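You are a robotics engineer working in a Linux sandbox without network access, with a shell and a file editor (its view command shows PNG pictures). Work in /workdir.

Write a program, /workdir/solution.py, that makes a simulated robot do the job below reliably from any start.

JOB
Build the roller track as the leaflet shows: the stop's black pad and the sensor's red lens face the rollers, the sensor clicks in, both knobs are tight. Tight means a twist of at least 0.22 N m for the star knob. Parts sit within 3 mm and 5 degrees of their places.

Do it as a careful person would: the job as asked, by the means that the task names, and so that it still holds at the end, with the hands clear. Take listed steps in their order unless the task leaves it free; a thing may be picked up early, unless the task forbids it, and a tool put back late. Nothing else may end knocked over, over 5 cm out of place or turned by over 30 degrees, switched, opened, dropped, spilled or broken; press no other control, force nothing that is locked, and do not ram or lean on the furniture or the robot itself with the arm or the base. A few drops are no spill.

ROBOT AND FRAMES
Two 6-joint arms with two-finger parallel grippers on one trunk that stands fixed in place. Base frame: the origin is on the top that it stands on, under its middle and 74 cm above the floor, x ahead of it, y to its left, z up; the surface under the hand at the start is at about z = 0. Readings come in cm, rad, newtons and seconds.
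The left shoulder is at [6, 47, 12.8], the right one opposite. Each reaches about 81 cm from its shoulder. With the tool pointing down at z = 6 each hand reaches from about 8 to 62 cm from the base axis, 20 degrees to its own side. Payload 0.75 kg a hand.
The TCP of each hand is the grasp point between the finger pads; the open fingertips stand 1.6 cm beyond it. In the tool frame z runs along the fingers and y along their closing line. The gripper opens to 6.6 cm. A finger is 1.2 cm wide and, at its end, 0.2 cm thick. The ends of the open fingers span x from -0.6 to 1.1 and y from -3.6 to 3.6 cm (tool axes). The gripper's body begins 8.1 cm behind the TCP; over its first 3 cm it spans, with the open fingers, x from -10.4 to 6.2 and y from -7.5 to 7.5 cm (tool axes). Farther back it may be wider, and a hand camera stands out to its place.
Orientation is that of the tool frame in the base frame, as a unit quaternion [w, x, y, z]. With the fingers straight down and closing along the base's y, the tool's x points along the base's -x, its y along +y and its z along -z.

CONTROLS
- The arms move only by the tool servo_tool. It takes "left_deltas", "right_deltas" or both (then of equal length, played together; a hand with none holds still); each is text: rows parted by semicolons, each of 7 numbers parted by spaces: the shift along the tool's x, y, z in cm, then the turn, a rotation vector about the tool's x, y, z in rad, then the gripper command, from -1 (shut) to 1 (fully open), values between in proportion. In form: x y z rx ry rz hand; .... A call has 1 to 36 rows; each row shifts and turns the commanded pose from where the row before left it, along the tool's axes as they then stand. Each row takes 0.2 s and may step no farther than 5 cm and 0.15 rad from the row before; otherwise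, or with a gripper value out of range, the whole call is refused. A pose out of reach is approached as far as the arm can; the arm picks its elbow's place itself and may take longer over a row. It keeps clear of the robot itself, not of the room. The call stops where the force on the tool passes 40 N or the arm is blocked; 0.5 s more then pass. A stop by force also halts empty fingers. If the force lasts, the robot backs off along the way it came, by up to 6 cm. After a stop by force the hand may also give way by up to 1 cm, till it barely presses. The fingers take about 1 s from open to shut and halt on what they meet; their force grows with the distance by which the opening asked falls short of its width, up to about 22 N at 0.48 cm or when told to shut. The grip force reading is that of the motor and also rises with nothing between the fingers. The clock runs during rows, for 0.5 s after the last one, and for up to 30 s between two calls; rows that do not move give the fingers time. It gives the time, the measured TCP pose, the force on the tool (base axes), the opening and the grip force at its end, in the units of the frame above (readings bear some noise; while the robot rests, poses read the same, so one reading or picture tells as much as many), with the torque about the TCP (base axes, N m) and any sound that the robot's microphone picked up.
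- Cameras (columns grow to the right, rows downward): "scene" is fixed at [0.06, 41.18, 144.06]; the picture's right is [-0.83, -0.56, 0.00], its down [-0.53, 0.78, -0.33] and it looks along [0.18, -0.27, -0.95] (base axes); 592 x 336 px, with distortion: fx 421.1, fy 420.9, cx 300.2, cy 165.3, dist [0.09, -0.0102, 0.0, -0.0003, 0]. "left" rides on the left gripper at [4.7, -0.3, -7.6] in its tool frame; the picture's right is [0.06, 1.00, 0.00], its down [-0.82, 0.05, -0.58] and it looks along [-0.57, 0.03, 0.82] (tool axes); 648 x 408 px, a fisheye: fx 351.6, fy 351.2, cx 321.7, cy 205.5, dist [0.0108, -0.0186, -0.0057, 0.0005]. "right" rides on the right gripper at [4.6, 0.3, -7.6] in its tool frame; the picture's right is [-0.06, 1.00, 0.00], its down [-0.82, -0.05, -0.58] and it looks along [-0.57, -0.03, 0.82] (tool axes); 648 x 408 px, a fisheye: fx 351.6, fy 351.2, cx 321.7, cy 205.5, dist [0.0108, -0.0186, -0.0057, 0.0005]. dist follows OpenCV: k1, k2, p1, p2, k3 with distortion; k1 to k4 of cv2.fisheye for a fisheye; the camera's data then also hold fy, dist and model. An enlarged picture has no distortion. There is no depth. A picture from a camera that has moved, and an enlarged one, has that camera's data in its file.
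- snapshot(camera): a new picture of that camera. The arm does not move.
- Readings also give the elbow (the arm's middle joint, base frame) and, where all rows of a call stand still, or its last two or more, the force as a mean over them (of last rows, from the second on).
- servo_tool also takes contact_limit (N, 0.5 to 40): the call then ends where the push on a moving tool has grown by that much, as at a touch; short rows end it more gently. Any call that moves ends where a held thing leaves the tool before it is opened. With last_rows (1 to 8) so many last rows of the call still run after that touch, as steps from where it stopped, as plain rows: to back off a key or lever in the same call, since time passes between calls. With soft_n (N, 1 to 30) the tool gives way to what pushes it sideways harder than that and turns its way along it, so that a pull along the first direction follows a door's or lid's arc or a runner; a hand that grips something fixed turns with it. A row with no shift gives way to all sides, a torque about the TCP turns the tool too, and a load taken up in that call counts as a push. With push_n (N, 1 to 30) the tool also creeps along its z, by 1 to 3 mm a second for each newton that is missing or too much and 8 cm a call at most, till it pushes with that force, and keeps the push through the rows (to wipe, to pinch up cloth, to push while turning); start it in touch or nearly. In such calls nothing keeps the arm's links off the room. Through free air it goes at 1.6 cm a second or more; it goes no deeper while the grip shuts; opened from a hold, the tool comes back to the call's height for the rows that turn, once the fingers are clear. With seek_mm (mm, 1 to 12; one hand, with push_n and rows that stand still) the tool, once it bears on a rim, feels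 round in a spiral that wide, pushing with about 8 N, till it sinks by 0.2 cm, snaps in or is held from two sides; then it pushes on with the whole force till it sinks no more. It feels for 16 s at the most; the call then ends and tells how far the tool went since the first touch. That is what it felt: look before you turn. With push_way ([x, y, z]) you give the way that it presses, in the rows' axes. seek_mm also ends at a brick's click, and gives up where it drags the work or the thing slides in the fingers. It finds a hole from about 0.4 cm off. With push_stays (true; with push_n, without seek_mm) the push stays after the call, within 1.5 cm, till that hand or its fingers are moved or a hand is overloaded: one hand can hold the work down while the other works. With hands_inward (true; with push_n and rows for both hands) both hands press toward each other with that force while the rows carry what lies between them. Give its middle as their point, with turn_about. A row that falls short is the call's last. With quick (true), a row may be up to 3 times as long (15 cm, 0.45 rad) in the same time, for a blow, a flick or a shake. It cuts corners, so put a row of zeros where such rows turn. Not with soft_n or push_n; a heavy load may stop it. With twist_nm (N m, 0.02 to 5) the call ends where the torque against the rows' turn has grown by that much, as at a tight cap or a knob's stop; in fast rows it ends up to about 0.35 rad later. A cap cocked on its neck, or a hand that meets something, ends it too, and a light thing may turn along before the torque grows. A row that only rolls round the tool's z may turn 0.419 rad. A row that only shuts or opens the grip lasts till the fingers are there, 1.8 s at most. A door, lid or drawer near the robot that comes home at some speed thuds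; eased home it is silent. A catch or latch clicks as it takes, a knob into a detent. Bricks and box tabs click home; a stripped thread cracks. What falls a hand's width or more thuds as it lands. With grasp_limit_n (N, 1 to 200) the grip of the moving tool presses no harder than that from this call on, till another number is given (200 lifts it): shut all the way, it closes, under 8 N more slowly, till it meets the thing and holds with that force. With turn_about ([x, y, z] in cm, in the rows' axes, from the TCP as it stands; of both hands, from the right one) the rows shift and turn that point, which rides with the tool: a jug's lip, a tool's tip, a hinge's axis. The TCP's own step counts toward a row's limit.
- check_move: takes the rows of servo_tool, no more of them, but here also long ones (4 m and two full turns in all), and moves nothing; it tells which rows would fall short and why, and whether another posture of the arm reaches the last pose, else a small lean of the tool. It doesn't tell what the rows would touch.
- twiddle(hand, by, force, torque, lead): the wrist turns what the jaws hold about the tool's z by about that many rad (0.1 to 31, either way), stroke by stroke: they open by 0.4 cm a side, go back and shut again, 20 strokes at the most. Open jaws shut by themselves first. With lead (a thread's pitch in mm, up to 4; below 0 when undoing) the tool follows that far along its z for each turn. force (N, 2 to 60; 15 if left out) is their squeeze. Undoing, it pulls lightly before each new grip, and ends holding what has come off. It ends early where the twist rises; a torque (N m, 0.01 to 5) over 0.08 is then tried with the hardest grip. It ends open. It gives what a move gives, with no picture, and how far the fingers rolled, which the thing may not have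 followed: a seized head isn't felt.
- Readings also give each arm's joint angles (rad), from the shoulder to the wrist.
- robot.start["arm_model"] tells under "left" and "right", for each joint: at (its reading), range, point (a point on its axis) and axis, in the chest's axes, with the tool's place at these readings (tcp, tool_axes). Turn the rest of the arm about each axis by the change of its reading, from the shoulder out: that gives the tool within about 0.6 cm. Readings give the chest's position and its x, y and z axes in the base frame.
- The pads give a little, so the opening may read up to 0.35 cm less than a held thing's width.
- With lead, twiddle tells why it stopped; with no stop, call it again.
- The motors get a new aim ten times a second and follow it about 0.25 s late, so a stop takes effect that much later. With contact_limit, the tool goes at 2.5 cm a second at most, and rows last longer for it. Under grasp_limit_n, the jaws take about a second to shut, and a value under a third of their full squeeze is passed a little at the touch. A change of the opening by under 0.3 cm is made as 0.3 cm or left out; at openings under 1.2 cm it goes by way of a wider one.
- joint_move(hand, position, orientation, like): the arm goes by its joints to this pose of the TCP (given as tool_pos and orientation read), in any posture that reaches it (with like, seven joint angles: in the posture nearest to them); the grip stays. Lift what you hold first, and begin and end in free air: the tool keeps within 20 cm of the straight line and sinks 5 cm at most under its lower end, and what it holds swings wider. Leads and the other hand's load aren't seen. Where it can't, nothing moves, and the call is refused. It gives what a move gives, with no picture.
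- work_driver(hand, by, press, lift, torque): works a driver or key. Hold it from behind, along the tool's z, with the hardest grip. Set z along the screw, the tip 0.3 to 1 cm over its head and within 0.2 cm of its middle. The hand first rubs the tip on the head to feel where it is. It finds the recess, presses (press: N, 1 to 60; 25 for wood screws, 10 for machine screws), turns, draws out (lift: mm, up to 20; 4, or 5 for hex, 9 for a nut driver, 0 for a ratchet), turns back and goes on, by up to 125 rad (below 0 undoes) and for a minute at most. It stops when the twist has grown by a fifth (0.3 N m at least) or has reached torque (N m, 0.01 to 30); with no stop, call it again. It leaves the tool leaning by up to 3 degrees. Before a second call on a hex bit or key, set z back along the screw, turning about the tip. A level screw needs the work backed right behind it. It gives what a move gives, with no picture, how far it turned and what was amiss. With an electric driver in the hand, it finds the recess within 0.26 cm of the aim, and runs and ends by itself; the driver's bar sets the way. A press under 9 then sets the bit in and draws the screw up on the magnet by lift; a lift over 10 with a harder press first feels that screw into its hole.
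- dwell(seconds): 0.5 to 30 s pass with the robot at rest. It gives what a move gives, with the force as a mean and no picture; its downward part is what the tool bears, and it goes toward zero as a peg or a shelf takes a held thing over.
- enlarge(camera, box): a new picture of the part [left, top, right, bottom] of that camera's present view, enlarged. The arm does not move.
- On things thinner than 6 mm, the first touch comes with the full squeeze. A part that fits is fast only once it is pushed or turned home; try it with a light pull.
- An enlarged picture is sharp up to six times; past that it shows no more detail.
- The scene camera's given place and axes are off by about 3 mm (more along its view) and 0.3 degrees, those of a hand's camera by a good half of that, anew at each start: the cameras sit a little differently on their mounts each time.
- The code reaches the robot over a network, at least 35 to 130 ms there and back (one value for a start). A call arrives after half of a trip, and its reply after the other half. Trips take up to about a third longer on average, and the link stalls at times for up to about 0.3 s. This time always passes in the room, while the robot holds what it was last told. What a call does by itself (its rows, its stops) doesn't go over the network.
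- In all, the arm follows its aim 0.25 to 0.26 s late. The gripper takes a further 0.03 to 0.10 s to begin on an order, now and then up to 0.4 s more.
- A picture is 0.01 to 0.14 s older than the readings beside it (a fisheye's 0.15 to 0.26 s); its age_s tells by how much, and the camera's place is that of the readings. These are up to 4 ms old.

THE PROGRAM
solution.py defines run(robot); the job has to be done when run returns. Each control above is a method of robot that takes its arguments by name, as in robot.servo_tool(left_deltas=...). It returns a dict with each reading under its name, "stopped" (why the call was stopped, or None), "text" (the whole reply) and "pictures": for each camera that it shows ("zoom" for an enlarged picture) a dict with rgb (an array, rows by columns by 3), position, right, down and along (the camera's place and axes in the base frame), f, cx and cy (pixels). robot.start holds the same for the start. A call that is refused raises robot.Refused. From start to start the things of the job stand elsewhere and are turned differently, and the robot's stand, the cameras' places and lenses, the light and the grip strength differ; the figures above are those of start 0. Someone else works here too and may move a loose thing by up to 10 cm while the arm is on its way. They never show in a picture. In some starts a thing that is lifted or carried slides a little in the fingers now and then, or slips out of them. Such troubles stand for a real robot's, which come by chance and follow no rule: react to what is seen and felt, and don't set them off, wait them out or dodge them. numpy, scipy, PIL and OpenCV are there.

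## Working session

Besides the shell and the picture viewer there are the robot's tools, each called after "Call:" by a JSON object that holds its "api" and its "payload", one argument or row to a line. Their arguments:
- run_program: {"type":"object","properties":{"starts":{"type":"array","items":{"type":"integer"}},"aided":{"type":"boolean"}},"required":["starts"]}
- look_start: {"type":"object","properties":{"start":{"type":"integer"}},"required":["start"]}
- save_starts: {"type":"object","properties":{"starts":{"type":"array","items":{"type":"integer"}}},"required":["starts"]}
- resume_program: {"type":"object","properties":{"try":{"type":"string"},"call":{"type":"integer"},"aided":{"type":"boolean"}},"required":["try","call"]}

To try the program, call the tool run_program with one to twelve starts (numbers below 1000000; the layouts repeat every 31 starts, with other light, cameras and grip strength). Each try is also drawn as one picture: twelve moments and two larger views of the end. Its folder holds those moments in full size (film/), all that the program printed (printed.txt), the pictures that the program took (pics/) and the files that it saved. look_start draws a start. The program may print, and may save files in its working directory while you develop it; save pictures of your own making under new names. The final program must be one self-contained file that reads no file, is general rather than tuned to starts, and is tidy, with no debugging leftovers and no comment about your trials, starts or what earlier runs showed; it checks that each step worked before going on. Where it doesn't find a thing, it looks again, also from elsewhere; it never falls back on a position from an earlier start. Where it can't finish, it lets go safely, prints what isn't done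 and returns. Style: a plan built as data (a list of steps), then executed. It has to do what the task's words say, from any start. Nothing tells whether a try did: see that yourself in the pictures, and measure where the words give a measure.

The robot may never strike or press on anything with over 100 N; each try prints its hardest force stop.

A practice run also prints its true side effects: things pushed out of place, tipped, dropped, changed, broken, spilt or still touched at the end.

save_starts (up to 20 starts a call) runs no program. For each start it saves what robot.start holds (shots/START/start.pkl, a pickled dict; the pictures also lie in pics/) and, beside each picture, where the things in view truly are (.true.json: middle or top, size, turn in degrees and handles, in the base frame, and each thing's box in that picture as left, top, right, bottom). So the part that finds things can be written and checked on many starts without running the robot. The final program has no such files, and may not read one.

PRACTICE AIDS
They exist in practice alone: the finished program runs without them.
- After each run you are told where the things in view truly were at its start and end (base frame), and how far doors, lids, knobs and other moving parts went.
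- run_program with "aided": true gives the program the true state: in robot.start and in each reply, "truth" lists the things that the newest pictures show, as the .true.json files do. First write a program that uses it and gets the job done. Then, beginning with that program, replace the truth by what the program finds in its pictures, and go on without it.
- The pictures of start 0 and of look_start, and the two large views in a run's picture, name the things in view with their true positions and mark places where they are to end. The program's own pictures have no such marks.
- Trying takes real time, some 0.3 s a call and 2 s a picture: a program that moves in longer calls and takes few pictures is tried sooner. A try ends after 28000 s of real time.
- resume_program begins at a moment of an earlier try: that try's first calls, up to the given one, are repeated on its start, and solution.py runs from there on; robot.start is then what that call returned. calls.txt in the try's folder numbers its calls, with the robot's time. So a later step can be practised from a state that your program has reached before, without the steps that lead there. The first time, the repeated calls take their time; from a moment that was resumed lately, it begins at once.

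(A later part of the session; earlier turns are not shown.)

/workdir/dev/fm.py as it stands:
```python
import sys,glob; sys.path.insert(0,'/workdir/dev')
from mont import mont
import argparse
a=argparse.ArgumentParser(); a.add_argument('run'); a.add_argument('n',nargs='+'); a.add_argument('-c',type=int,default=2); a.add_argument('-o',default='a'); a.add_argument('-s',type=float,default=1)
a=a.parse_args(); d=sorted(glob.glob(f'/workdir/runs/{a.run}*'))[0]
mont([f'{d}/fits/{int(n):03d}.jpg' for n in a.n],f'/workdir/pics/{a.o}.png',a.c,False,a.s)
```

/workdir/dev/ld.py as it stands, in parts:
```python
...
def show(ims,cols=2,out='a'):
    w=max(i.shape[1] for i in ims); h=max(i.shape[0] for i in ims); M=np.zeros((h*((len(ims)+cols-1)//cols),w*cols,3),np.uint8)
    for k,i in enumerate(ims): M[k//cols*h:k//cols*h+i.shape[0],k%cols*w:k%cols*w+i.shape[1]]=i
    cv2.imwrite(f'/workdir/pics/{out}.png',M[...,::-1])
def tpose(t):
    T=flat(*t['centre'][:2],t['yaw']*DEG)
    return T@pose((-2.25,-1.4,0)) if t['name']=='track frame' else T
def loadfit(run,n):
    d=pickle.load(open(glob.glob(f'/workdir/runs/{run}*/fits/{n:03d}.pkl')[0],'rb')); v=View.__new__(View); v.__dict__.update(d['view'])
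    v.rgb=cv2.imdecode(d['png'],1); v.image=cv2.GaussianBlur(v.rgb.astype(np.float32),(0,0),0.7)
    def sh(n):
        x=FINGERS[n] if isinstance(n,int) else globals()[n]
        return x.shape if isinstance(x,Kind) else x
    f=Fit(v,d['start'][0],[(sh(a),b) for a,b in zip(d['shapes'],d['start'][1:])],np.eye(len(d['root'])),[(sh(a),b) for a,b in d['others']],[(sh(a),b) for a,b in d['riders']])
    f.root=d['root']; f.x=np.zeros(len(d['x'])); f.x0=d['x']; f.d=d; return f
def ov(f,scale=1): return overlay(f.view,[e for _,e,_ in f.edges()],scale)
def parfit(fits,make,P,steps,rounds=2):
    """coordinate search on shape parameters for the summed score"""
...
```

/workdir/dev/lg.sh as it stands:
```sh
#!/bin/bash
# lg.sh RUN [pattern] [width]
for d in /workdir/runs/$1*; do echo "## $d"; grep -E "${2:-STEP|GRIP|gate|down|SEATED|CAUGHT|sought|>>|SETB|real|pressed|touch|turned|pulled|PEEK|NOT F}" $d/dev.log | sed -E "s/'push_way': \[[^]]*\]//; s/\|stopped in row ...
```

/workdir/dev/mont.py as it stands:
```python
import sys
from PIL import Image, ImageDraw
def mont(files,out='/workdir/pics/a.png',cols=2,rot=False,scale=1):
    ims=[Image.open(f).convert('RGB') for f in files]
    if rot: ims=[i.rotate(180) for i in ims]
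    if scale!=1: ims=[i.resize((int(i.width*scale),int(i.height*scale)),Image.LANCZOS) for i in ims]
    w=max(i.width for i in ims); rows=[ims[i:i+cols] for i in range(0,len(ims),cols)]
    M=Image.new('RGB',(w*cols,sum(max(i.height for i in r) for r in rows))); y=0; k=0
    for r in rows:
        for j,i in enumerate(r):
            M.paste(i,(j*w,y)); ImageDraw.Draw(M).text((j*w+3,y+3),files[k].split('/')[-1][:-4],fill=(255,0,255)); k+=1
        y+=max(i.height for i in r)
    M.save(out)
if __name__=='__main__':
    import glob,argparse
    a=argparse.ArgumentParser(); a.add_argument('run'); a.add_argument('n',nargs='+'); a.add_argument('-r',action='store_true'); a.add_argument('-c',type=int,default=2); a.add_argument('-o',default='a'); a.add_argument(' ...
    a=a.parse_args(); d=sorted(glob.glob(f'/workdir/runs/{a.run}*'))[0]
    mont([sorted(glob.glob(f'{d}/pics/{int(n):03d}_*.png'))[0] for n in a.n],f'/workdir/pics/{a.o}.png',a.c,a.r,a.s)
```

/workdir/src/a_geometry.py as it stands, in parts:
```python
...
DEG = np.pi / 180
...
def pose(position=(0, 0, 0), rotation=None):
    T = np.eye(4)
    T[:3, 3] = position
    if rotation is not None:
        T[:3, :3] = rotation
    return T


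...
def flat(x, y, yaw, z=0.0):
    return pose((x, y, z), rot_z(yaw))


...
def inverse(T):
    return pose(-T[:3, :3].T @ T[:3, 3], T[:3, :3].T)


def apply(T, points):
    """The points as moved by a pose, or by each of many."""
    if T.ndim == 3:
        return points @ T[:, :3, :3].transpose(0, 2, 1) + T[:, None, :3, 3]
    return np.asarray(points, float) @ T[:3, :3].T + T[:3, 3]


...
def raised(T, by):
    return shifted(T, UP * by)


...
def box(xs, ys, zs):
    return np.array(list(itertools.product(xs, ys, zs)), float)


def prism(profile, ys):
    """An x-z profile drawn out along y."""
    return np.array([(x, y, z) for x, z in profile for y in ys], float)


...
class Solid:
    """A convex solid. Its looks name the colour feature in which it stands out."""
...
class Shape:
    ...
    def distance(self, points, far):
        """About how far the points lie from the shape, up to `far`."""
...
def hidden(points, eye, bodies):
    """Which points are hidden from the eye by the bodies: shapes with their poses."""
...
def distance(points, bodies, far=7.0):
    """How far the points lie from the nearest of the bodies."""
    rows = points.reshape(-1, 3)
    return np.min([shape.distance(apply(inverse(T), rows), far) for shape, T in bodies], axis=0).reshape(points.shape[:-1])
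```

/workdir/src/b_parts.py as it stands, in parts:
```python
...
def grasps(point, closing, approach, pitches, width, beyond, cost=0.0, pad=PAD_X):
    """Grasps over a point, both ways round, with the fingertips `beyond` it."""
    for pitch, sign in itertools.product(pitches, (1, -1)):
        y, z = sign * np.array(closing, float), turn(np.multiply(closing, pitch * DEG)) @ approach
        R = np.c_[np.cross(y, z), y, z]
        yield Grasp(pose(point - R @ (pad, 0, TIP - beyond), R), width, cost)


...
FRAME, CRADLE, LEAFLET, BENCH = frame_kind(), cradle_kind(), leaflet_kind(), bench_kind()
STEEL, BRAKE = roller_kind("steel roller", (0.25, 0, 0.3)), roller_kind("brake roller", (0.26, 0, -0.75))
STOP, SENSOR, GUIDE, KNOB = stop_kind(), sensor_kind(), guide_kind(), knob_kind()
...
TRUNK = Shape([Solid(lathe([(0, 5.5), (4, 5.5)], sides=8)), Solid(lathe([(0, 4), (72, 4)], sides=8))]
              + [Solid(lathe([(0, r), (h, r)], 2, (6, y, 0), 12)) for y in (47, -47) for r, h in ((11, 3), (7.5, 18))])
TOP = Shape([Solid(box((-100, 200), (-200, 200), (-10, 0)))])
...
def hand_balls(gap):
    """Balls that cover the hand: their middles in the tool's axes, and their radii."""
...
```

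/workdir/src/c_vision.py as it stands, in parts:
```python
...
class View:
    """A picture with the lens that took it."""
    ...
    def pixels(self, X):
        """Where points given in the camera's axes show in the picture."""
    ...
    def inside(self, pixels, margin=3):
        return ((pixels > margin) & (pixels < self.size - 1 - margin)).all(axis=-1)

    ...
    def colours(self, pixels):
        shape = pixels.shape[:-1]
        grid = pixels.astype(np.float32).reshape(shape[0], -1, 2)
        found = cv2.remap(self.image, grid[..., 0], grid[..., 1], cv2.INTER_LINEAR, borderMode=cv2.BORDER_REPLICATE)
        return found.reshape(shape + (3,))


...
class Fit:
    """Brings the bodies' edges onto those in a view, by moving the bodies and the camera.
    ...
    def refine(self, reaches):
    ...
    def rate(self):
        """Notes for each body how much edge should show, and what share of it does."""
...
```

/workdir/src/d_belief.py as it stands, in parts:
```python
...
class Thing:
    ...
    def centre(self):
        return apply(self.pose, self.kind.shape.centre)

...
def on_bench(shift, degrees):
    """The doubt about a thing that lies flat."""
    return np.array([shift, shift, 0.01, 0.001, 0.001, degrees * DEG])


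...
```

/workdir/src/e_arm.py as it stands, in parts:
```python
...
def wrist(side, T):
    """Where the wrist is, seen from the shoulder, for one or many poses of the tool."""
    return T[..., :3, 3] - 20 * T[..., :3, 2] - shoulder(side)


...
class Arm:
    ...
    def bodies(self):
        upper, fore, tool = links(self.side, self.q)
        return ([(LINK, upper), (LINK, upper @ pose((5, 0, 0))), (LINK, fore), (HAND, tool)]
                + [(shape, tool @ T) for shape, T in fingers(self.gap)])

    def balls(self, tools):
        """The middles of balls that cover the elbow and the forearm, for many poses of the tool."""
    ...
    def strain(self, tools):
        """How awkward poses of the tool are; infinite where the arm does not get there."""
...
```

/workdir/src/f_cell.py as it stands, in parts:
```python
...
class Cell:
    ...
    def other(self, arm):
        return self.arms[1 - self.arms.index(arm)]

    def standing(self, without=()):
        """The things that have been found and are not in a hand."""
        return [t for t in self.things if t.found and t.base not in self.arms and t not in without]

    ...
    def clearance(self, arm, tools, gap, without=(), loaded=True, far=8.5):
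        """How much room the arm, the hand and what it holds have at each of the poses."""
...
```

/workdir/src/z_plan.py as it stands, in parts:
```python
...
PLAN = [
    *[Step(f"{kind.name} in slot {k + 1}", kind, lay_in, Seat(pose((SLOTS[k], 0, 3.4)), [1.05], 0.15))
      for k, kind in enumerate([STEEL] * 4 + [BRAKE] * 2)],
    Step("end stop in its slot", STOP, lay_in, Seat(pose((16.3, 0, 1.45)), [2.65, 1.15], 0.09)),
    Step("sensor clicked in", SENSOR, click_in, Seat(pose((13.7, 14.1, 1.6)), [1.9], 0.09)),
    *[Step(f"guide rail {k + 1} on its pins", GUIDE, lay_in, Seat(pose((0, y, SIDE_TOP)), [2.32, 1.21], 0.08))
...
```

```bash
cd /workdir && dev/lg.sh 017_start12; dev/lg.sh 017_start4 '' 190 | grep -v PEEK
```

```text
## /workdir/runs/017_start12
48|80 real 130s cpu 24s pics 23
48|80 ==== STEP 7 sensor
59|117 GRIP sensor 2.07 [-0.18 -0.12  0.3  -0.33 -0.17 -0.19]
83|167 GRIP sensor 2.07 [ 0.03 -0.05  0.04 -0.   -0.01  0.09]
92|183 gate 1.9 [-0.04 -0.04  1.26  0.12  0.19  0.07] [0.  0.1 1.4]
93|187   >> servo_tool {'push_n': 18, } None heard: snap
93|187 pressed 18 [ 0.04 -0.04  0.59 -0.52 -0.54  0.06] [-2.5  2.6 19.2]
94|192 pressed 24 [ 0.07 -0.08  0.57 -0.91 -0.89  0.05] [-3.2  6.7 26.5]
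95|197 pressed 30 [ 0.07 -0.12  0.54 -1.22 -1.15  0.02] [-5.   9.  31.1]
95|197 SETBACK the sensor does not click in
95|197 ==== STEP 7 sensor
109|210 gate 1.9 [-0.2  -0.06  1.29 -0.02  0.28 -0.2 ] [ 1.4 -4.4 -7. ]
110|215 pressed 18 [-0.04 -0.03  0.61 -0.71 -0.43 -0.31] [-0.7 -1.9  9.9]
111|219 pressed 24 [-0.01 -0.05  0.61 -1.17 -0.85 -0.32] [-1.9  0.1 15.9]
112|224 pressed 30 [ 0.02 -0.1   0.59 -1.63 -1.24 -0.34] [-5.7  5.9 22.1]
112|224 SETBACK the sensor does not click in
112|224 ==== STEP 7 sensor
126|237 gate 1.9 [-0.17  0.02  0.88  0.18  0.31 -0.12] [ 6.4 -9.  -7.1]
127|242 pressed 18 [-0.1   0.02  0.62 -0.9  -0.66 -0.12] [-1.   0.  10.1]
128|246 pressed 24 [-0.07 -0.02  0.61 -1.31 -1.02 -0.14] [-4.2  3.6 16.8]
129|251 pressed 30 [-0.05 -0.05  0.61 -1.69 -1.35 -0.16] [-7.7  7.7 21.3]
129|251 SETBACK the sensor does not click in
129|251 ==== STEP 8 guide rail
141|270 SETBACK the guide rail is not where it was
141|270 ==== STEP 8 guide rail
148|282 SETBACK the left hand has no clear way
148|282 ==== STEP 8 guide rail
156|291 SETBACK the left hand has no clear way
156|291 ==== STEP 9 guide rail
168|317 GRIP guide rail 1.96 [-0.06 -0.07  0.18 -0.15  0.03  0.03]
179|333 gate 2.32 [-0.04  0.09  1.69 -0.07  0.15 -0.  ] [-0.4  0.2  0.9]
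180|334 gate 1.21 [ 0.02  0.01  0.53 -0.03 -0.02 -0.16] [ 0.9 -0.7  2.3]
181|336 down [ 0.05 -0.01  0.05 -0.    0.05 -0.01] [2.6 0.5 8.2]
188|344 SEATED? guide rail True [0.08 0.06 0.22] [ -0.08 -11.35   4.2 ]
188|344 ==== STEP 10 star knob
200|375 GRIP star knob 3.25 [ 0.03 -0.06  0.03  0.12  0.02 -0.26]
209|390 touch [ 0.03 -0.    0.6   0.01 -0.05 -0.2 ] [ 1.5 -0.7 11. ]
210|397 turned [  0.    -0.02   0.53  -0.63   0.4  119.75] [-0.9  3.3  5.5]
211|398 pulled [ -0.    -0.01   0.53  -0.57   0.39 119.14] [  1.3  -1.4 -11.2] rise -0.00
213|399 PEEK [('track frame', [26.0, -8.2, 3.2], -4.0, 0), ('guide rail', [22.7, -20.8, 4.9], -5.0, 0), ('star knob', [24.6, 1.9, 7.5], 174.0, 0), ('photo sensor', [38.5, 3.8, 4.3], -4.0, 0)]
215|468   >> twiddle {'hand': 'left', 'by': 20, 'lead': 1.25, 'torque': 0.35} None fingers rolled: 5.707|strokes: 7
216|549   >> twiddle {'hand': 'left', 'by': 20, 'lead': 1.25, 'torque': 0.35} None fingers rolled: 9.442|strokes: 5
217|615   >> twiddle {'hand': 'left', 'by': 20, 'lead': 1.25, 'torque': 0.35} None fingers rolled: 3.229|strokes: 3
218|711   >> twiddle {'hand': 'left', 'by': 20, 'lead': 1.25, 'torque': 0.35} None fingers rolled: 1.728|strokes: 4
223|716 SEATED? star knob False [0. 0. 0.] [ 0.   11.39  5.67]
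223|716 ==== STEP 11 star knob
235|743 GRIP star knob 3.25 [ 0.06 -0.06 -0.02 -0.1  -0.23 -0.22]
261|791 GRIP star knob 3.25 [ 0.02 -0.05  0.09 -0.06 -0.2   0.4 ]
273|810 touch [ 0.05 -0.03  0.76 -0.13 -0.19  0.12] [-1.3  0.4 14.1]
274|817 turned [  0.07   0.01   0.6   -0.55  -0.67 119.42] [-3.5 -4.1  7.7]
275|818 pulled [  0.12   0.01   0.8   -0.41  -0.97 119.16] [  2.3   5.1 -14.2] rise 0.20
277|819 PEEK [('track frame', [25.9, -8.6, 3.3], -7.0, 1), ('guide rail', [22.1, -21.1, 5.1], -7.0, 1), ('star knob', [22.2, -21.0, 7.7], -67.0, 0), ('star knob', [24.9, 1.6, 7.1], 81.0, 1), ('photo sensor', [3
279|886   >> twiddle {'hand': 'right', 'by': 20, 'lead': 1.25, 'torque': 0.35} None fingers rolled: 16.232|strokes: 6
280|965   >> twiddle {'hand': 'right', 'by': 20, 'lead': 1.25, 'torque': 0.35} the twist at the wrist rose to the torque asked for fingers rolled: 12.025|strokes: 7|stopped: the twist at the wrist rose to the t
287|972 SEATED? star knob False [0. 0. 0.] [  0.   -11.39   5.67]
287|972 real 943s cpu 50s pics 70
## /workdir/runs/017_start4
91|207 real 234s cpu 36s pics 33
91|207 ==== STEP 7 sensor
142|321 SETBACK the steel roller is not where it was
142|321 ==== STEP 7 sensor
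194|435 SETBACK the steel roller is not where it was
194|435 ==== STEP 7 sensor
245|550 SETBACK the steel roller is not where it was
245|550 ==== STEP 8 guide rail
260|576 GRIP guide rail 1.96 [ 0.04 -0.06  0.27 -0.   -0.11 -0.02]
271|594 gate 2.32 [ 0.05  0.02  1.72 -0.1  -0.07 -0.01] [1.6 0.4 1.5]
272|596 gate 1.21 [ 0.05  0.04  0.56 -0.13 -0.   -0.03] [1.4 0.5 1.8]
273|597 down [ 0.02  0.03  0.02 -0.1   0.04 -0.  ] [-0.4 -1.7  6.4]
280|606 SEATED? guide rail True [0.01 0.09 0.1 ] [-0.   11.45  4.16]
280|606 ==== STEP 9 guide rail
292|632 GRIP guide rail 1.96 [-0.07 -0.02  0.19 -0.02 -0.27 -0.45]
302|648 gate 2.32 [-0.06 -0.03  1.79 -0.28  0.08 -0.1 ] [ 0.8 -0.5  0.8]
303|649 gate 1.21 [ 0.01  0.03  0.64 -0.34  0.12 -0.27] [ 0.3 -2.1  1. ]
304|651 down [ 0.02 -0.03  0.06 -0.34  0.05  0.15] [1.2 0.4 5.6]
311|660 SEATED? guide rail True [0.04 0.04 0.21] [ -0.03 -11.38   4.24]
311|660 ==== STEP 10 star knob
323|677 GRIP star knob 3.28 [ 0.21 -0.01  0.07 -0.01  0.46  0.09]
350|725 GRIP star knob 3.28 [-0.12  0.07  0.11 -0.13  0.01 -0.1 ]
364|746 touch [-0.05  0.04  0.63  0.23 -0.06 -0.13] [-2.4 -1.5 13.5]
365|753 turned [ -0.06  -0.03   0.52   0.52  -0.19 118.97] [-1.4 -1.6 12.3]
366|754 pulled [ -0.09   0.01   0.58   0.66  -0.26 118.91] [ -0.2  -0.3 -12.6] rise 0.06
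370|836   >> twiddle {'hand': 'right', 'by': 20, 'lead': 1.25, 'torque': 0.35} None fingers rolled: 11.729|strokes: 5
371|918   >> twiddle {'hand': 'right', 'by': 20, 'lead': 1.25, 'torque': 0.35} None fingers rolled: 4.119|strokes: 4
372|991   >> twiddle {'hand': 'right', 'by': 20, 'lead': 1.25, 'torque': 0.35} None fingers rolled: 5.079|strokes: 5
373|1049   >> twiddle {'hand': 'right', 'by': 20, 'lead': 1.25, 'torque': 0.35} the twist at the wrist rose to the torque asked for fingers rolled: 0.14|strokes: 2|stopped: the twist at the 
380|1056 SEATED? star knob False [0. 0. 0.] [ 0.   11.39  5.67]
380|1056 ==== STEP 11 star knob
392|1078 GRIP star knob 3.28 [-0.1   0.02 -0.07 -0.23  0.03  0.25]
407|1099 touch [-0.02 -0.01  0.78 -0.06 -0.04 -0.34] [ 0.8  0.  10.2]
408|1106 turned [ -0.02   0.03   0.62  -0.48   1.   118.76] [-1.3  4.6  4.8]
409|1107 pulled [  0.     0.06   0.71  -0.6    0.89 118.63] [  0.6  -2.  -12.1] rise 0.09
413|1168   >> twiddle {'hand': 'left', 'by': 20, 'lead': 1.25, 'torque': 0.35} None fingers rolled: 12.915|strokes: 6
414|1229   >> twiddle {'hand': 'left', 'by': 20, 'lead': 1.25, 'torque': 0.35} None fingers rolled: 9.826|strokes: 5
415|1281   >> twiddle {'hand': 'left', 'by': 20, 'lead': 1.25, 'torque': 0.35} the twist at the wrist rose to the torque asked for fingers rolled: 6.248|strokes: 4|stopped: the twist at the 
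422|1288 SEATED? star knob False [0. 0. 0.] [  0.   -11.39   5.67]
422|1288 real 1161s cpu 74s pics 112
```

```bash
cd /workdir && grep -E 'fit#|NOT F|SETB|tint|  [a-z]+ .*\[' runs/017_start4/dev.log | awk -F'|' '$1<112' | cut -c1-200 | sed -n '9,100p'
```

```text
36|83 fit#9  right  x1.4 frame m0.93 n367 d0.06/0.2 e[-0.23  0.03  0.  ]
39|88 fit#10  scene  x0.6 leaflet m0.78 n43 d0.59/0.2 
39|88 fit#11  scene  x0.2 bench m0.99 n19 d0.20/0.0 
40|88 fit#12  scene z x0.7 guide rail m0.98 n179 d0.39/1.3 e[ 0.7   0.3  -0.02]
40|88 fit#13  scene z x0.6 sensor m0.89 n49 d0.44/4.1 e[ 1.2 -0.3  0. ]
41|88 fit#14  scene z x0.3 star knob m0.98 n40 d0.18/1.0 e[ 0.8   0.2  -0.05]
41|88 fit#15  scene z x0.7 star knob m0.98 n39 d0.31/6.6 e[ 0.9   0.4  -0.05]
45|101 fit#16  left z x1.3 cradle m0.85 n569 d0.13/0.8 e[ 0.1 -0.1  0. ]
45|101 tint brake roller [0.35 0.38]
45|101 fit#17  left z x0.6 brake roller m0.89 n112 d0.05/0.0 e[ 0.05 -5.59  0.  ]
45|101 tint brake roller [0.08 0.84]
45|101 fit#18  left z x0.6 brake roller m0.94 n176 d0.05/0.0 e[0.11 0.01 0.  ]
45|101 tint steel roller [0.86 0.05]
45|101 fit#19  left z x0.7 steel roller m0.83 n210 d0.05/0.0 e[ 0.08  0.01 -0.  ]
46|101 fit#20  left z x1.0 guide rail m0.99 n447 d0.66/1.2 e[-0.5   0.3  -0.02]
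51|114 fit#21  right z x0.5 cradle m0.91 n463 d0.14/0.3 e[ 0.2 -0.1  0. ]
51|114 tint steel roller [0.09 0.09]
51|114 tint steel roller [0.9  0.08]
51|114 fit#22  right z x0.7 steel roller m0.94 n172 d0.07/0.0 e[ 0.11 -0.06  0.  ]
51|114 tint steel roller [0.87 0.11]
51|114 fit#23  right z x0.7 steel roller m0.90 n190 d0.05/0.1 e[ 0.17 -0.11  0.  ]
55|126 tint steel roller [0.55 0.07]
55|126 tint steel roller [0.14 0.08]
59|138 tint steel roller [0.22 0.15]
59|138 tint steel roller [0.32 0.15]
59|138 tint steel roller [0.34 0.12]
59|138 tint steel roller [0.75 0.07]
59|138 tint steel roller [0.74 0.08]
63|148 tint steel roller [0.46 0.2 ]
63|148 tint steel roller [0.21 0.1 ]
67|158 tint steel roller [0.69 0.23]
67|158 tint steel roller [0.34 0.29]
67|158 tint steel roller [0.11 0.04]
67|158 tint steel roller [0.11 0.06]
67|158 tint steel roller [0.15 0.06]
71|168 tint steel roller [0.56 0.25]
71|168 tint steel roller [0.58 0.29]
75|179 tint steel roller [0.74 0.23]
75|179 tint steel roller [0.92 0.08]
75|179 tint steel roller [0.76 0.16]
76|179 fit#24  right z x0.9 end stop m0.93 n347 d0.34/0.3 e[ 0.37 -0.45  0.  ]
80|191 tint steel roller [0.66 0.05]
80|191 tint steel roller [0.72 0.06]
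80|191 tint steel roller [0.78 0.06]
84|201 tint steel roller [0.57 0.19]
84|201 tint steel roller [0.4  0.27]
84|201 tint steel roller [0.21 0.19]
84|201 tint steel roller [0.46 0.08]
85|201 tint steel roller [0.45 0.23]
85|201 tint steel roller [0.48 0.29]
85|201 tint steel roller [0.52 0.08]
85|201 tint steel roller [0.63 0.09]
88|207 tint steel roller [0.46 0.22]
88|207 tint steel roller [0.5 0.3]
88|207 tint steel roller [0.55 0.09]
88|207 tint steel roller [0.65 0.09]
89|207 fit#25 no scene z x2.7 steel roller m0.55 n98 d2.30/0.1 e[24.3  18.7  -1.05]
89|207 fit#26 no scene z x2.7 steel roller m0.45 n106 d2.17/0.1 e[23.8  12.7  -1.05]
90|207 fit#27 no scene z x0.9 steel roller m0.40 n105 d0.42/2.5 e[ 26.   -29.1   -1.05]
91|207 fit#28  scene z x1.1 steel roller m0.88 n34 d0.91/1.0 e[34.    7.9  -1.05]
91|207    frame [27.15 -6.71  3.26] -162 e[-0.26  0.01  0.  ]
91|207    cradle [22.98 21.71  1.3 ] 89 e[0.08 0.11 0.  ]
91|207    cradle [ 35.97 -37.37   1.3 ] 96 e[ 0.17  0.03 -0.  ]
91|207    brake roller [22.9  16.13  2.2 ] 89 e[ 0.   -5.57 -0.  ]
91|207    brake roller [22.97 21.73  2.19] 89 e[ 0.07  0.03 -0.01]
91|207    steel roller [23.05 27.34  2.19] 89 e[ 0.05  0.04 -0.01]
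91|207    steel roller [ 36.62 -42.9    2.2 ] 96 e[0.12 0.   0.  ]
91|207    steel roller [ 35.36 -31.77   2.2 ] 96 e[ 0.16 -0.07 -0.  ]
91|207    steel roller [ 70.8  -34.33   1.15] 53 e[34.3   8.57 -1.05]
91|207    leaflet [71.64 -7.23 13.25] -4 
91|207    bench [18.5  -5.57 50.  ] 0 
91|207    guide rail [ 54.09 -24.87   0.79] 95 e[ 0.79 -0.07 -0.01]
91|207    guide rail [54.03 15.16  0.78] 94 e[ 0.03 -0.04 -0.02]
91|207    end stop [ 30.85 -55.31   2.5 ] 78 e[ 0.25 -0.11  0.  ]
91|207    sensor [ 65.46 -35.6    1.  ] -86 e[ 0.96 -0.2  -0.  ]
91|207    star knob [39.18 41.9   1.25] 1 e[ 0.68  0.1  -0.05]
91|207    star knob [49.39 42.87  1.25] 7 e[ 0.79  0.07 -0.05]
94|219 fit#29  right  x2.4 steel roller m0.03 n134 d0.88/0.5 e[34.3   8.57 -1.05] ; sensor m0.91 n47 d1.34/1.2 e[ 0.96 -0.2  -0.  ]
94|219 tint steel roller [0.31 0.29]
94|219 tint steel roller [0.41 0.06]
94|219 tint steel roller [0.14 0.04]
94|219 tint steel roller [0.33 0.12]
94|219 tint steel roller [0.31 0.29]
94|219 tint steel roller [0.41 0.06]
94|219 tint steel roller [0.14 0.04]
94|219 tint steel roller [0.33 0.12]
97|227 tint steel roller [0.44 0.25]
97|227 tint steel roller [0.49 0.28]
97|227 tint steel roller [0.53 0.08]
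97|227 tint steel roller [0.62 0.08]
100|232 tint steel roller [0.83 0.05]
100|232 tint steel roller [0.27 0.2 ]
```

```bash
cd /workdir && awk -F'|' '$1>=129 && $1<=156' runs/017_start12/dev.log | cut -c1-220
```

```text
129|251 pressed 30 [-0.05 -0.05  0.61 -1.69 -1.35 -0.16] [-7.7  7.7 21.3]
129|251 SETBACK the sensor does not click in
129|251 ==== STEP 8 guide rail
129|251 plan guide rail [('left', 11, '0', [52.0, 12.0]), ('left', 11, '0', [25.0, 2.0])]
131|254 travel left [51.47 13.   12.84] routes [-0.64 -0.06  0.  ] -0.58 2.50
134|260 fit#41  left  x0.4 guide rail m0.97 n61 d0.03/0.0 e[ 0.65  0.09 -0.02] ; guide rail m0.72 n87 d0.11/0.2 e[ 0.66  0.06 -0.02]
134|260 travel left [51.62 12.52  7.09] routes [0.15] 2.50 1.05
137|263 fit#42  left  x0.5 guide rail m0.00 n92 d0.01/0.0 e[ 0.75 -8.23 -0.01] ; guide rail m0.79 n80 d0.07/0.1 e[ 0.72 -0.02 -0.02]
137|263 sweep left guide rail 0.40 [56.85  7.77]
137|263 sweep left guide rail 0.37 [53.85 14.27]
137|263 sweep left guide rail 0.34 [51.35 20.27]
137|263 sweep left guide rail 0.31 [59.35  3.27]
137|263 travel left [33. 45. 22.] routes [0.5] 2.50 2.50
140|270 sweep scene guide rail 0.86 [52. 20.]
141|270 fit#43  scene z x0.4 guide rail m0.99 n338 d0.19/0.3 e[ 0.9   0.   -0.02]
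141|270 SETBACK the guide rail is not where it was
141|270 ==== STEP 8 guide rail
141|270 plan guide rail [('left', 9, '0', [52.0, 20.0]), ('left', 9, '0', [25.0, 2.0])]
141|270 travel left [51.92 19.77 12.93] routes [0.5] 2.50 2.50
144|277 fit#44  left  x0.5 guide rail m0.95 n80 d0.06/0.1 e[ 0.72  0.06 -0.02] ; star knob m0.00 n0 d0.03/0.0 e[ 0.66  0.04 -0.05]
144|277 travel left [51.92 19.73  7.13] routes [0.15] 2.50 1.18
147|280 fit#45  left  x0.5 guide rail m0.98 n105 d0.05/0.1 e[ 0.73  0.01 -0.01] ; star knob m0.00 n0 d0.02/0.0 e[ 0.66  0.03 -0.05]
148|282 travel left [51.9  19.76  4.43] routes [-0.52 -0.56 -0.61 -0.57 -0.34 -0.62 -0.56 -0.71 -0.54] 1.24 -0.08
148|282 SETBACK the left hand has no clear way
148|282 ==== STEP 8 guide rail
148|282 plan guide rail [('left', 9, '0', [52.0, 20.0]), ('left', 9, '0', [25.0, 2.0])]
149|284 travel left [51.9  19.76 12.93] routes [0.15] 1.22 2.50
152|286 fit#46  left  x0.2 guide rail m0.96 n82 d0.02/0.0 e[ 0.71  0.04 -0.01] ; star knob m0.00 n0 d0.01/0.0 e[ 0.66  0.03 -0.05]
152|286 travel left [51.9  19.77  7.13] routes [0.15] 2.50 1.18
155|289 fit#47  left  x0.4 guide rail m0.98 n105 d0.03/0.0 e[ 0.71  0.05 -0.01] ; star knob m0.00 n0 d0.02/0.0 e[ 0.66  0.03 -0.05]
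156|291 travel left [51.92 19.78  4.43] routes [-0.51 -0.56 -0.61 -0.57 -0.34 -0.62 -0.56 -0.71 -0.54] 1.23 -0.08
156|291 SETBACK the left hand has no clear way
156|291 ==== STEP 9 guide rail
156|291 plan guide rail [('right', 61, '0', [56.0, -19.0]), ('right', 61, '0', [24.0, -21.0])]
156|291 travel left [33. 45. 22.] routes [0.15] 1.23 2.50
```

```bash
cd /workdir && python3 dev/fm.py 017_start4 17 22 28 -c 3 -s 0.8 -o b; cat >> dev/ld.py <<'E'
def loadcell(run,call):
    import glob
    G=globals()
    class U(pickle.Unpickler):
        def persistent_load(p,n): return None if n=='robot' else G[n]
    return U(open(glob.glob('/workdir/runs/%s*/cp/%d.pkl'%(run,call))[0],'rb')).load()
def why(c,arm,tool,gap,without=()):
    pts,r=hand_balls(gap); P=np.vstack([apply(tool,pts),arm.balls(tool[None])[0]]); r=np.r_[r,np.full(6,6.)]
    for n,b in [('top',(TOP,pose())),('trunk',(TRUNK,pose()))]+[(t.kind.name,t.body) for t in c.standing(without)]+[('other',b) for b in c.other(arm).bodies()]:
        d=distance(P,[b],8.5)-r
        if d.min()<1.5: print('   ',n,'%.2f'%d.min(),d.argmin(),len(d),P[d.argmin()])
E
python3 - <<'E'
exec(open('/workdir/dev/ld.py').read())
c=loadcell('017_start12',148); arm=c.arms[0]; g=[t for t in c.things if t.kind is GUIDE]; t=min(g,key=lambda t:-t.centre[1])
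print(t.centre); 
for b in (4,3.5,3,2.5,1,0): print(b); why(c,arm,t.pose@GUIDE.grasps[9].pose@pose((0,0,-b)),3.5)
c=loadcell('017_start3',238); k=[t for t in c.things if t.kind is KNOB]; t=max(k,key=lambda t:t.centre[0]); print(t.centre, c.frame.pose[:3,3])
arm=c.arms[0]
s=np.array([arm.strain(t.pose@g.pose) for g in KNOB.grasps]); print(s)
for j in np.flatnonzero(np.isfinite(s))[:6]: print(j); why(c,arm,t.pose@KNOB.grasps[j].pose,4.75,[t])
goal=c.frame.pose@PLAN[10].seat.pose
for a in c.arms: print(a.strain(goal@np.array(KNOB.twins)@KNOB.grasps[0].pose), np.linalg.norm(wrist(a.side,raised(goal@KNOB.grasps[0].pose,1.45))))
E
```

```text
[51.81 20.04  0.79]
4
3.5
3
2.5
    guide rail 1.48 56 175 [49.96 20.07  2.85]
1
    top 1.35 57 175 [49.79 20.02  1.35]
    guide rail 0.75 58 175 [50.26 19.14  1.39]
0
    top 0.35 57 175 [49.79 20.02  0.35]
    guide rail 0.75 56 175 [49.96 20.07  0.35]
[63.63 37.42  1.25] [32.61  4.13  0.01]
[ 1.89  2.22  1.89  1.89  4.17  1.89  7.03  7.08  2.79  2.81  0.64  0.7    inf   inf   inf   inf   inf   inf   inf   inf   inf   inf   inf   inf  1.46  1.54  3.13  3.16
  6.51  6.52   inf   inf   inf   inf   inf   inf  2.31  0.58  3.12  2.47 11.94 11.49]
0
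    top 1.10 1 175 [61.49 39.08  1.1 ]
1
    top 1.10 57 175 [63.03 40.05  1.1 ]
2
    top 1.10 1 175 [61.12 36.4   1.1 ]
3
    top 1.10 57 175 [61.05 38.22  1.1 ]
4
    top 1.10 57 175 [65.61 39.25  1.1 ]
5
    top 1.10 1 175 [64.   40.09  1.1 ]
[2.42 2.42 2.42 2.42 2.42 2.42 2.58 5.35 5.28 2.57 2.42 2.42] 60.00896010171982
[inf inf inf inf inf inf inf inf inf inf inf inf] 65.62279260370929
```

View /workdir/pics/b.png

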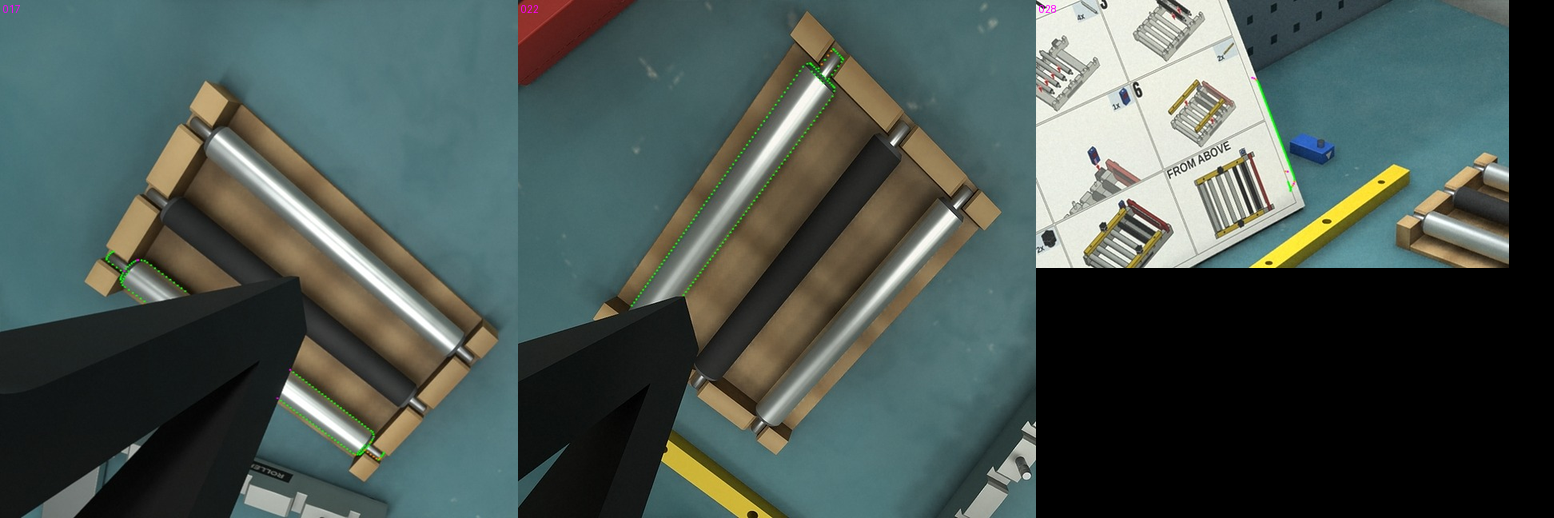

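```bash
cd /workdir && python3 - <<'E'
exec(open('/workdir/dev/ld.py').read())
c=loadcell('017_start12',148); arm=c.arms[0]; g=[t for t in c.things if t.kind is GUIDE]; t=min(g,key=lambda t:-t.centre[1])
T=t.pose@GUIDE.grasps[9].pose@pose((0,0,-2.5)); print(T[:3,3],c.clearance(arm,[T],3.5), arm.opening, arm.gap, arm.held, [ (x.kind.name,x.centre) for x in g])
for st in range(16):
    TR=json.load(open(f'/workdir/shots/{st}/pics/000_scene.true.json'))['things']
    f=[t for t in TR if t['name']=='track frame'][0]; F=tpose(f)
    out=[]
    for y in (11.39,-11.39):
        T=F@pose((0,y,5.67+.75))@KNOB.grasps[0].pose
        out.append(min(np.linalg.norm(wrist(s,T)) for s in (1,-1)))
    print(st,f['centre'],f['yaw'],np.array(out))
E
```

```text
[51.9  19.76  4.43] [-0.08] 3.5 3.47 <__main__.Thing object at 0x7f8ec4ead7f0> [('guide rail', array([51.81, 20.04,  0.79])), ('guide rail', array([ 56.37, -19.24,   0.78]))]
0 [28.9, 3.7, 3.2] -82.0 [53.81 46.91]
1 [27.0, 3.8, 3.2] -3.0 [41.63 45.25]
2 [29.1, 2.5, 3.2] -89.0 [55.93 46.64]
3 [33.4, 2.1, 3.2] -91.0 [59.16 47.75]
4 [27.4, -6.7, 3.2] -162.0 [44.35 48.14]
5 [32.1, -6.9, 3.2] -94.0 [57.55 48.14]
6 [29.2, 8.7, 3.2] -10.0 [39.62 50.1 ]
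7 [31.2, -8.2, 3.2] -89.0 [56.57 45.67]
8 [35.6, 3.7, 3.2] -88.0 [59.02 47.62]
9 [33.3, 5.3, 3.2] -90.0 [56.68 45.08]
10 [34.5, 3.9, 3.2] -94.0 [59.03 45.99]
11 [28.1, -6.9, 3.2] -83.0 [56.3  44.85]
12 [26.1, -8.4, 3.2] -5.0 [51.62 35.  ]
13 [28.2, -3.0, 3.2] -174.0 [45.73 46.6 ]
14 [28.1, 2.0, 3.2] -16.0 [44.61 43.91]
15 [23.4, -5.2, 3.2] -91.0 [54.25 47.41]
```

```bash
cd /workdir && cat > dev/t_tint.py <<'E'
exec(open('/workdir/dev/ld.py').read())
import re
R={}
for p in sorted(glob.glob('/workdir/runs/01[0-9]*/fits/*.pkl')):
    d=pickle.load(open(p,'rb'))
    if not any(s in('STEEL','BRAKE') for s in d['shapes']): continue
    run=p.split('/')[3]; f=loadfit(run,int(p[-7:-4])); f.x=f.x0; f.rate(); cam,*P=f.poses
    tr=d['truth']; tr=tr['things'] if isinstance(tr,dict) and 'things' in tr else tr
    bl=f.others+[(s,cam@T) for s,T in f.riders]
    pts=box(np.arange(8,70,1.5),np.arange(-60,61,1.5),(0,)); X=apply(inverse(cam),pts); ok=(X[:,2]>1)&f.view.inside(f.view.pixels(X))&~hidden(pts,cam[:3,3],bl+list(zip(f.shapes,P)))
    if ok.sum()<10: continue
    bench=np.median(f.view.colours(f.view.pixels(X[ok])),axis=0)
    for k,s in enumerate(d['shapes']):
        if s not in('STEEL','BRAKE') or f.match[k]<.6 or not tr: continue
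        c=[x for x in tr if 'roller' in x['name'] and 'cradle' not in x['name']]
        if not c: continue
        x=min(c,key=lambda x:np.linalg.norm(x['centre']-P[k][:3,3]))
        core=apply(P[k],STEEL.core); X=apply(inverse(cam),core); ok=f.view.inside(f.view.pixels(X))&~hidden(core,cam[:3,3],bl)
        if ok.sum()<4: continue
        r=np.log((f.view.colours(f.view.pixels(X[ok]))+10)/(bench+10))
        R.setdefault((run,d['eye'],x['name']),[]).append(np.median(r[:,1]))
for k,v in R.items(): print(k,np.array(v))
E
python3 dev/t_tint.py
```

```text
('010_start2', 'scene', 'brake roller') [-0.74]
('010_start2', 'scene', 'steel roller') [-0.19  0.27  0.3 ]
('010_start3', 'scene', 'brake roller') [-0.79 -0.7 ]
('010_start3', 'scene', 'steel roller') [0.38 0.39 0.52 0.54]
('011_start2', 'left', 'brake roller') [-0.81 -0.78]
('011_start2', 'left', 'steel roller') [0.52 0.46 0.1  0.14]
('012_start3', 'scene', 'brake roller') [-0.74 -0.7 ]
('012_start3', 'scene', 'steel roller') [0.43 0.37 0.49 0.54]
('013_start3', 'scene', 'brake roller') [-0.74 -0.7  -0.9 ]
('013_start3', 'scene', 'steel roller') [0.42 0.36 0.49 0.54 0.17 0.13]
('013_start3', 'left', 'steel roller') [0.24 0.23 0.08 0.24 0.26 0.23 0.06 0.16 0.26 0.02]
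('013_start3', 'right', 'steel roller') [-0.3  -0.3   0.33 -0.07 -0.2   0.26  0.33  0.11 -0.32  0.14]
('013_start3', 'right', 'brake roller') [-0.87 -1.17 -1.22 -1.01]
('013_start3', 'left', 'brake roller') [-1.15 -0.75 -1.08 -1.03 -0.93]
('014_start3', 'scene', 'brake roller') [-0.74 -0.7 ]
('014_start3', 'scene', 'steel roller') [0.43 0.37 0.49 0.54]
('017_start12', 'scene', 'brake roller') [-0.82 -0.76]
('017_start12', 'scene', 'steel roller') [0.46 0.51 0.64 0.65]
('017_start3', 'scene', 'brake roller') [-0.74 -0.7 ]
('017_start3', 'scene', 'steel roller') [0.43 0.37 0.49 0.54]
('017_start4', 'left', 'steel roller') [0.5  0.66]
('017_start4', 'left', 'brake roller') [-0.68]
('017_start4', 'right', 'steel roller') [0.49 0.3 ]
```

```bash
cd /workdir && grep -E 'sweep.*(leaflet|bench)' runs/017_start*/dev.log | head -30; python3 - <<'E'
exec(open('/workdir/dev/ld.py').read())
ims=[]
for r,n in (('017_start4',10),('017_start4',11),('017_start12',10),('017_start4',9)):
    f=loadfit(r,n); f.x=f.x0; ims.append(ov(f,1.3))
show(ims)
E
```

```text
runs/017_start12/dev.log:42|80 sweep scene leaflet 0.36 [ 69.5 -11.5]
runs/017_start12/dev.log:42|80 sweep scene bench 0.26 [ 81.5 -71.5]
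runs/017_start3/dev.log:41|79 sweep scene leaflet 0.39 [69.5 -2.5]
runs/017_start3/dev.log:41|79 sweep scene bench 0.30 [ 81.  -61.5]
runs/017_start4/dev.log:39|88 sweep scene leaflet 0.43 [71.5 -7.5]
runs/017_start4/dev.log:39|88 sweep scene bench 0.33 [ 82. -72.]
```

View /workdir/pics/a.png

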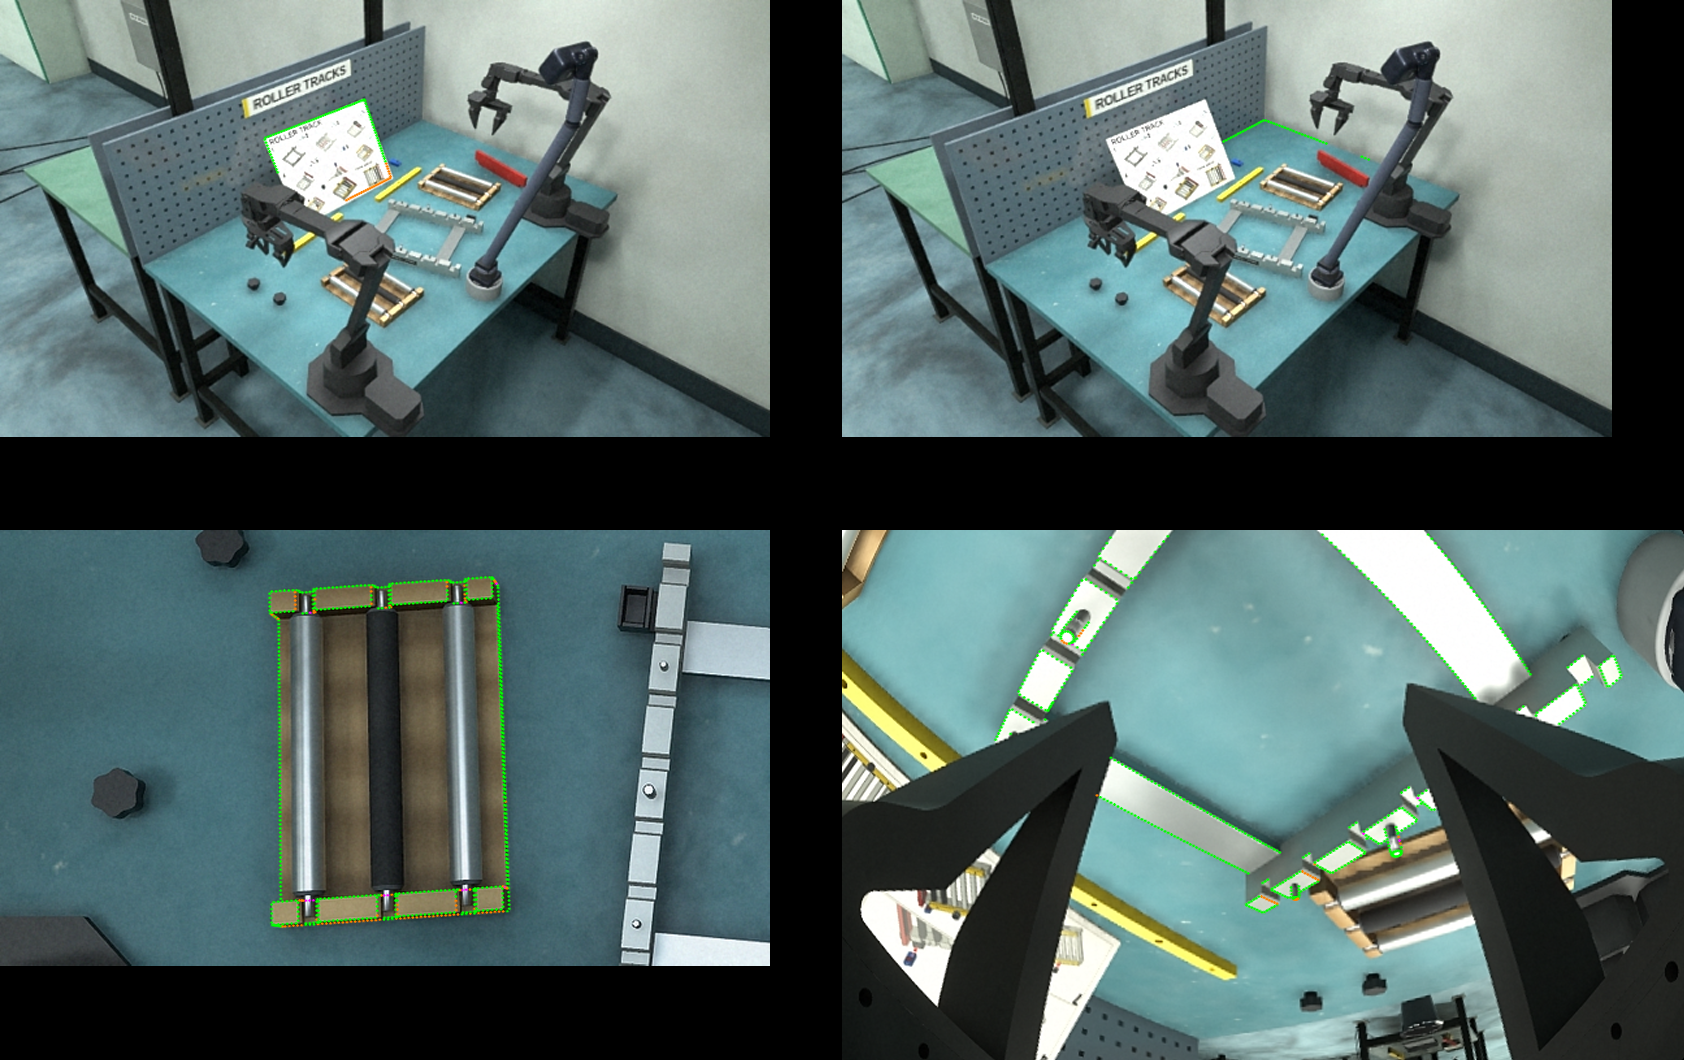

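```bash
cd /workdir && cat > dev/t_leaf.py <<'E'
exec(open('/workdir/dev/ld.py').read())
fits=[]
def make(P): return Shape([Solid(prism([(P['x0']-.1,P['z0']+.1),(P['x0']+.1,P['z0']),(P['x1']+.1,P['z1']-.1),(P['x1']-.1,P['z1'])],(-P['w'],P['w'])),'paper')],spacing=1.0)
P=dict(x0=-9.5,z0=0,x1=6,z1=26.5,w=21)
for st in range(16):
    S=pickle.load(open(f'/workdir/shots/{st}/start.pkl','rb')); TR=json.load(open(f'/workdir/shots/{st}/pics/000_scene.true.json'))['things']
    L=[t for t in TR if t['name']=='leaflet']
    if not L: continue
    p=S['pictures']['scene']; cam=pose(p['position'],Rotation.from_matrix(np.array([p['right'],p['down'],p['along']]).T).as_matrix())
    F=tpose([t for t in TR if t['name']=='track frame'][0])
    if st in(2,4,6,11,0,3): print(st,L[0]['size'],L[0]['centre'],p['position'])
    cov=block_diag(np.diag(np.r_[.4,.4,.7,[.35*DEG]*3]**2),np.diag(on_bench(.05,.3)**2),np.diag(on_bench(.05,.3)**2))
    f=Fit(View(p),cam,[(make(P),tpose(L[0])@flat(0,0,np.pi/2)),(FRAME.shape,F)],cov); f.refine((5,4,3)); f.st=st; fits.append(f)
best=[]
for x1 in np.arange(2,10.1,1):
    P['x1']=x1
    for f in fits: f.shapes[0]=make(P); f.x*=0; f.refine((5,4,3))
    print(x1,np.array([f.match[0] for f in fits])); best.append((sum(f.match[0] for f in fits),x1))
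P['x1']=max(best)[1]
for f in fits: f.shapes[0]=make(P); f.x*=0; f.refine((5,4,3))
P=parfit(fits,make,P,(.5,.2))
print(np.array([f.match[0] for f in fits]))
show([ov(f,1.2) for f in fits if f.st in(2,4,6,11)])
E
python3 dev/t_leaf.py
```

```text
0 [42.0, 19.3, 26.5] [69.5, 3.7, 13.3] [  0.06  41.18 144.06]
2 [42.0, 19.3, 26.5] [67.7, 1.2, 13.3] [-21.3  110.09 141.7 ]
3 [42.0, 19.3, 26.5] [68.7, -2.6, 13.3] [  0.94   4.7  112.34]
6 [42.0, 19.3, 26.5] [67.0, 11.9, 13.3] [-50.28 121.12 119.44]
11 [42.0, 19.3, 26.5] [63.9, -7.0, 13.3] [-46.57  65.9  115.14]
2.0 [0.59 0.71 0.59 0.74 0.78 0.56 0.68 0.76 0.67 0.47 0.85 0.62 0.65]
3.0 [0.71 0.72 0.66 0.83 0.88 0.58 0.7  0.73 0.73 0.5  0.92 0.65 0.72]
4.0 [0.64 0.7  0.64 0.9  0.97 0.66 0.68 0.74 0.68 0.54 0.97 0.63 0.68]
5.0 [0.91 0.95 0.88 0.93 0.98 0.89 0.94 0.95 0.93 0.82 0.98 0.9  0.92]
6.0 [0.85 0.89 0.93 0.93 0.97 0.87 0.85 0.8  0.89 0.8  0.97 0.81 0.87]
7.0 [0.61 0.66 0.65 0.89 0.92 0.68 0.65 0.69 0.66 0.56 0.94 0.58 0.61]
8.0 [0.64 0.68 0.55 0.82 0.86 0.54 0.63 0.71 0.65 0.47 0.88 0.61 0.64]
9.0 [0.49 0.58 0.48 0.76 0.83 0.44 0.68 0.62 0.55 0.43 0.82 0.5  0.52]
10.0 [0.53 0.56 0.39 0.73 0.83 0.34 0.61 0.6  0.58 0.44 0.78 0.52 0.57]
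0.5 0.94 {'x0': -9.5, 'z0': 0, 'x1': np.float64(5.5), 'z1': 26.5, 'w': 21}
0.2 0.944 {'x0': -9.5, 'z0': 0.2, 'x1': np.float64(5.5), 'z1': 26.5, 'w': 21}
[0.94 0.98 0.95 0.94 0.98 0.91 0.96 0.94 0.96 0.83 0.98 0.92 0.96]
```

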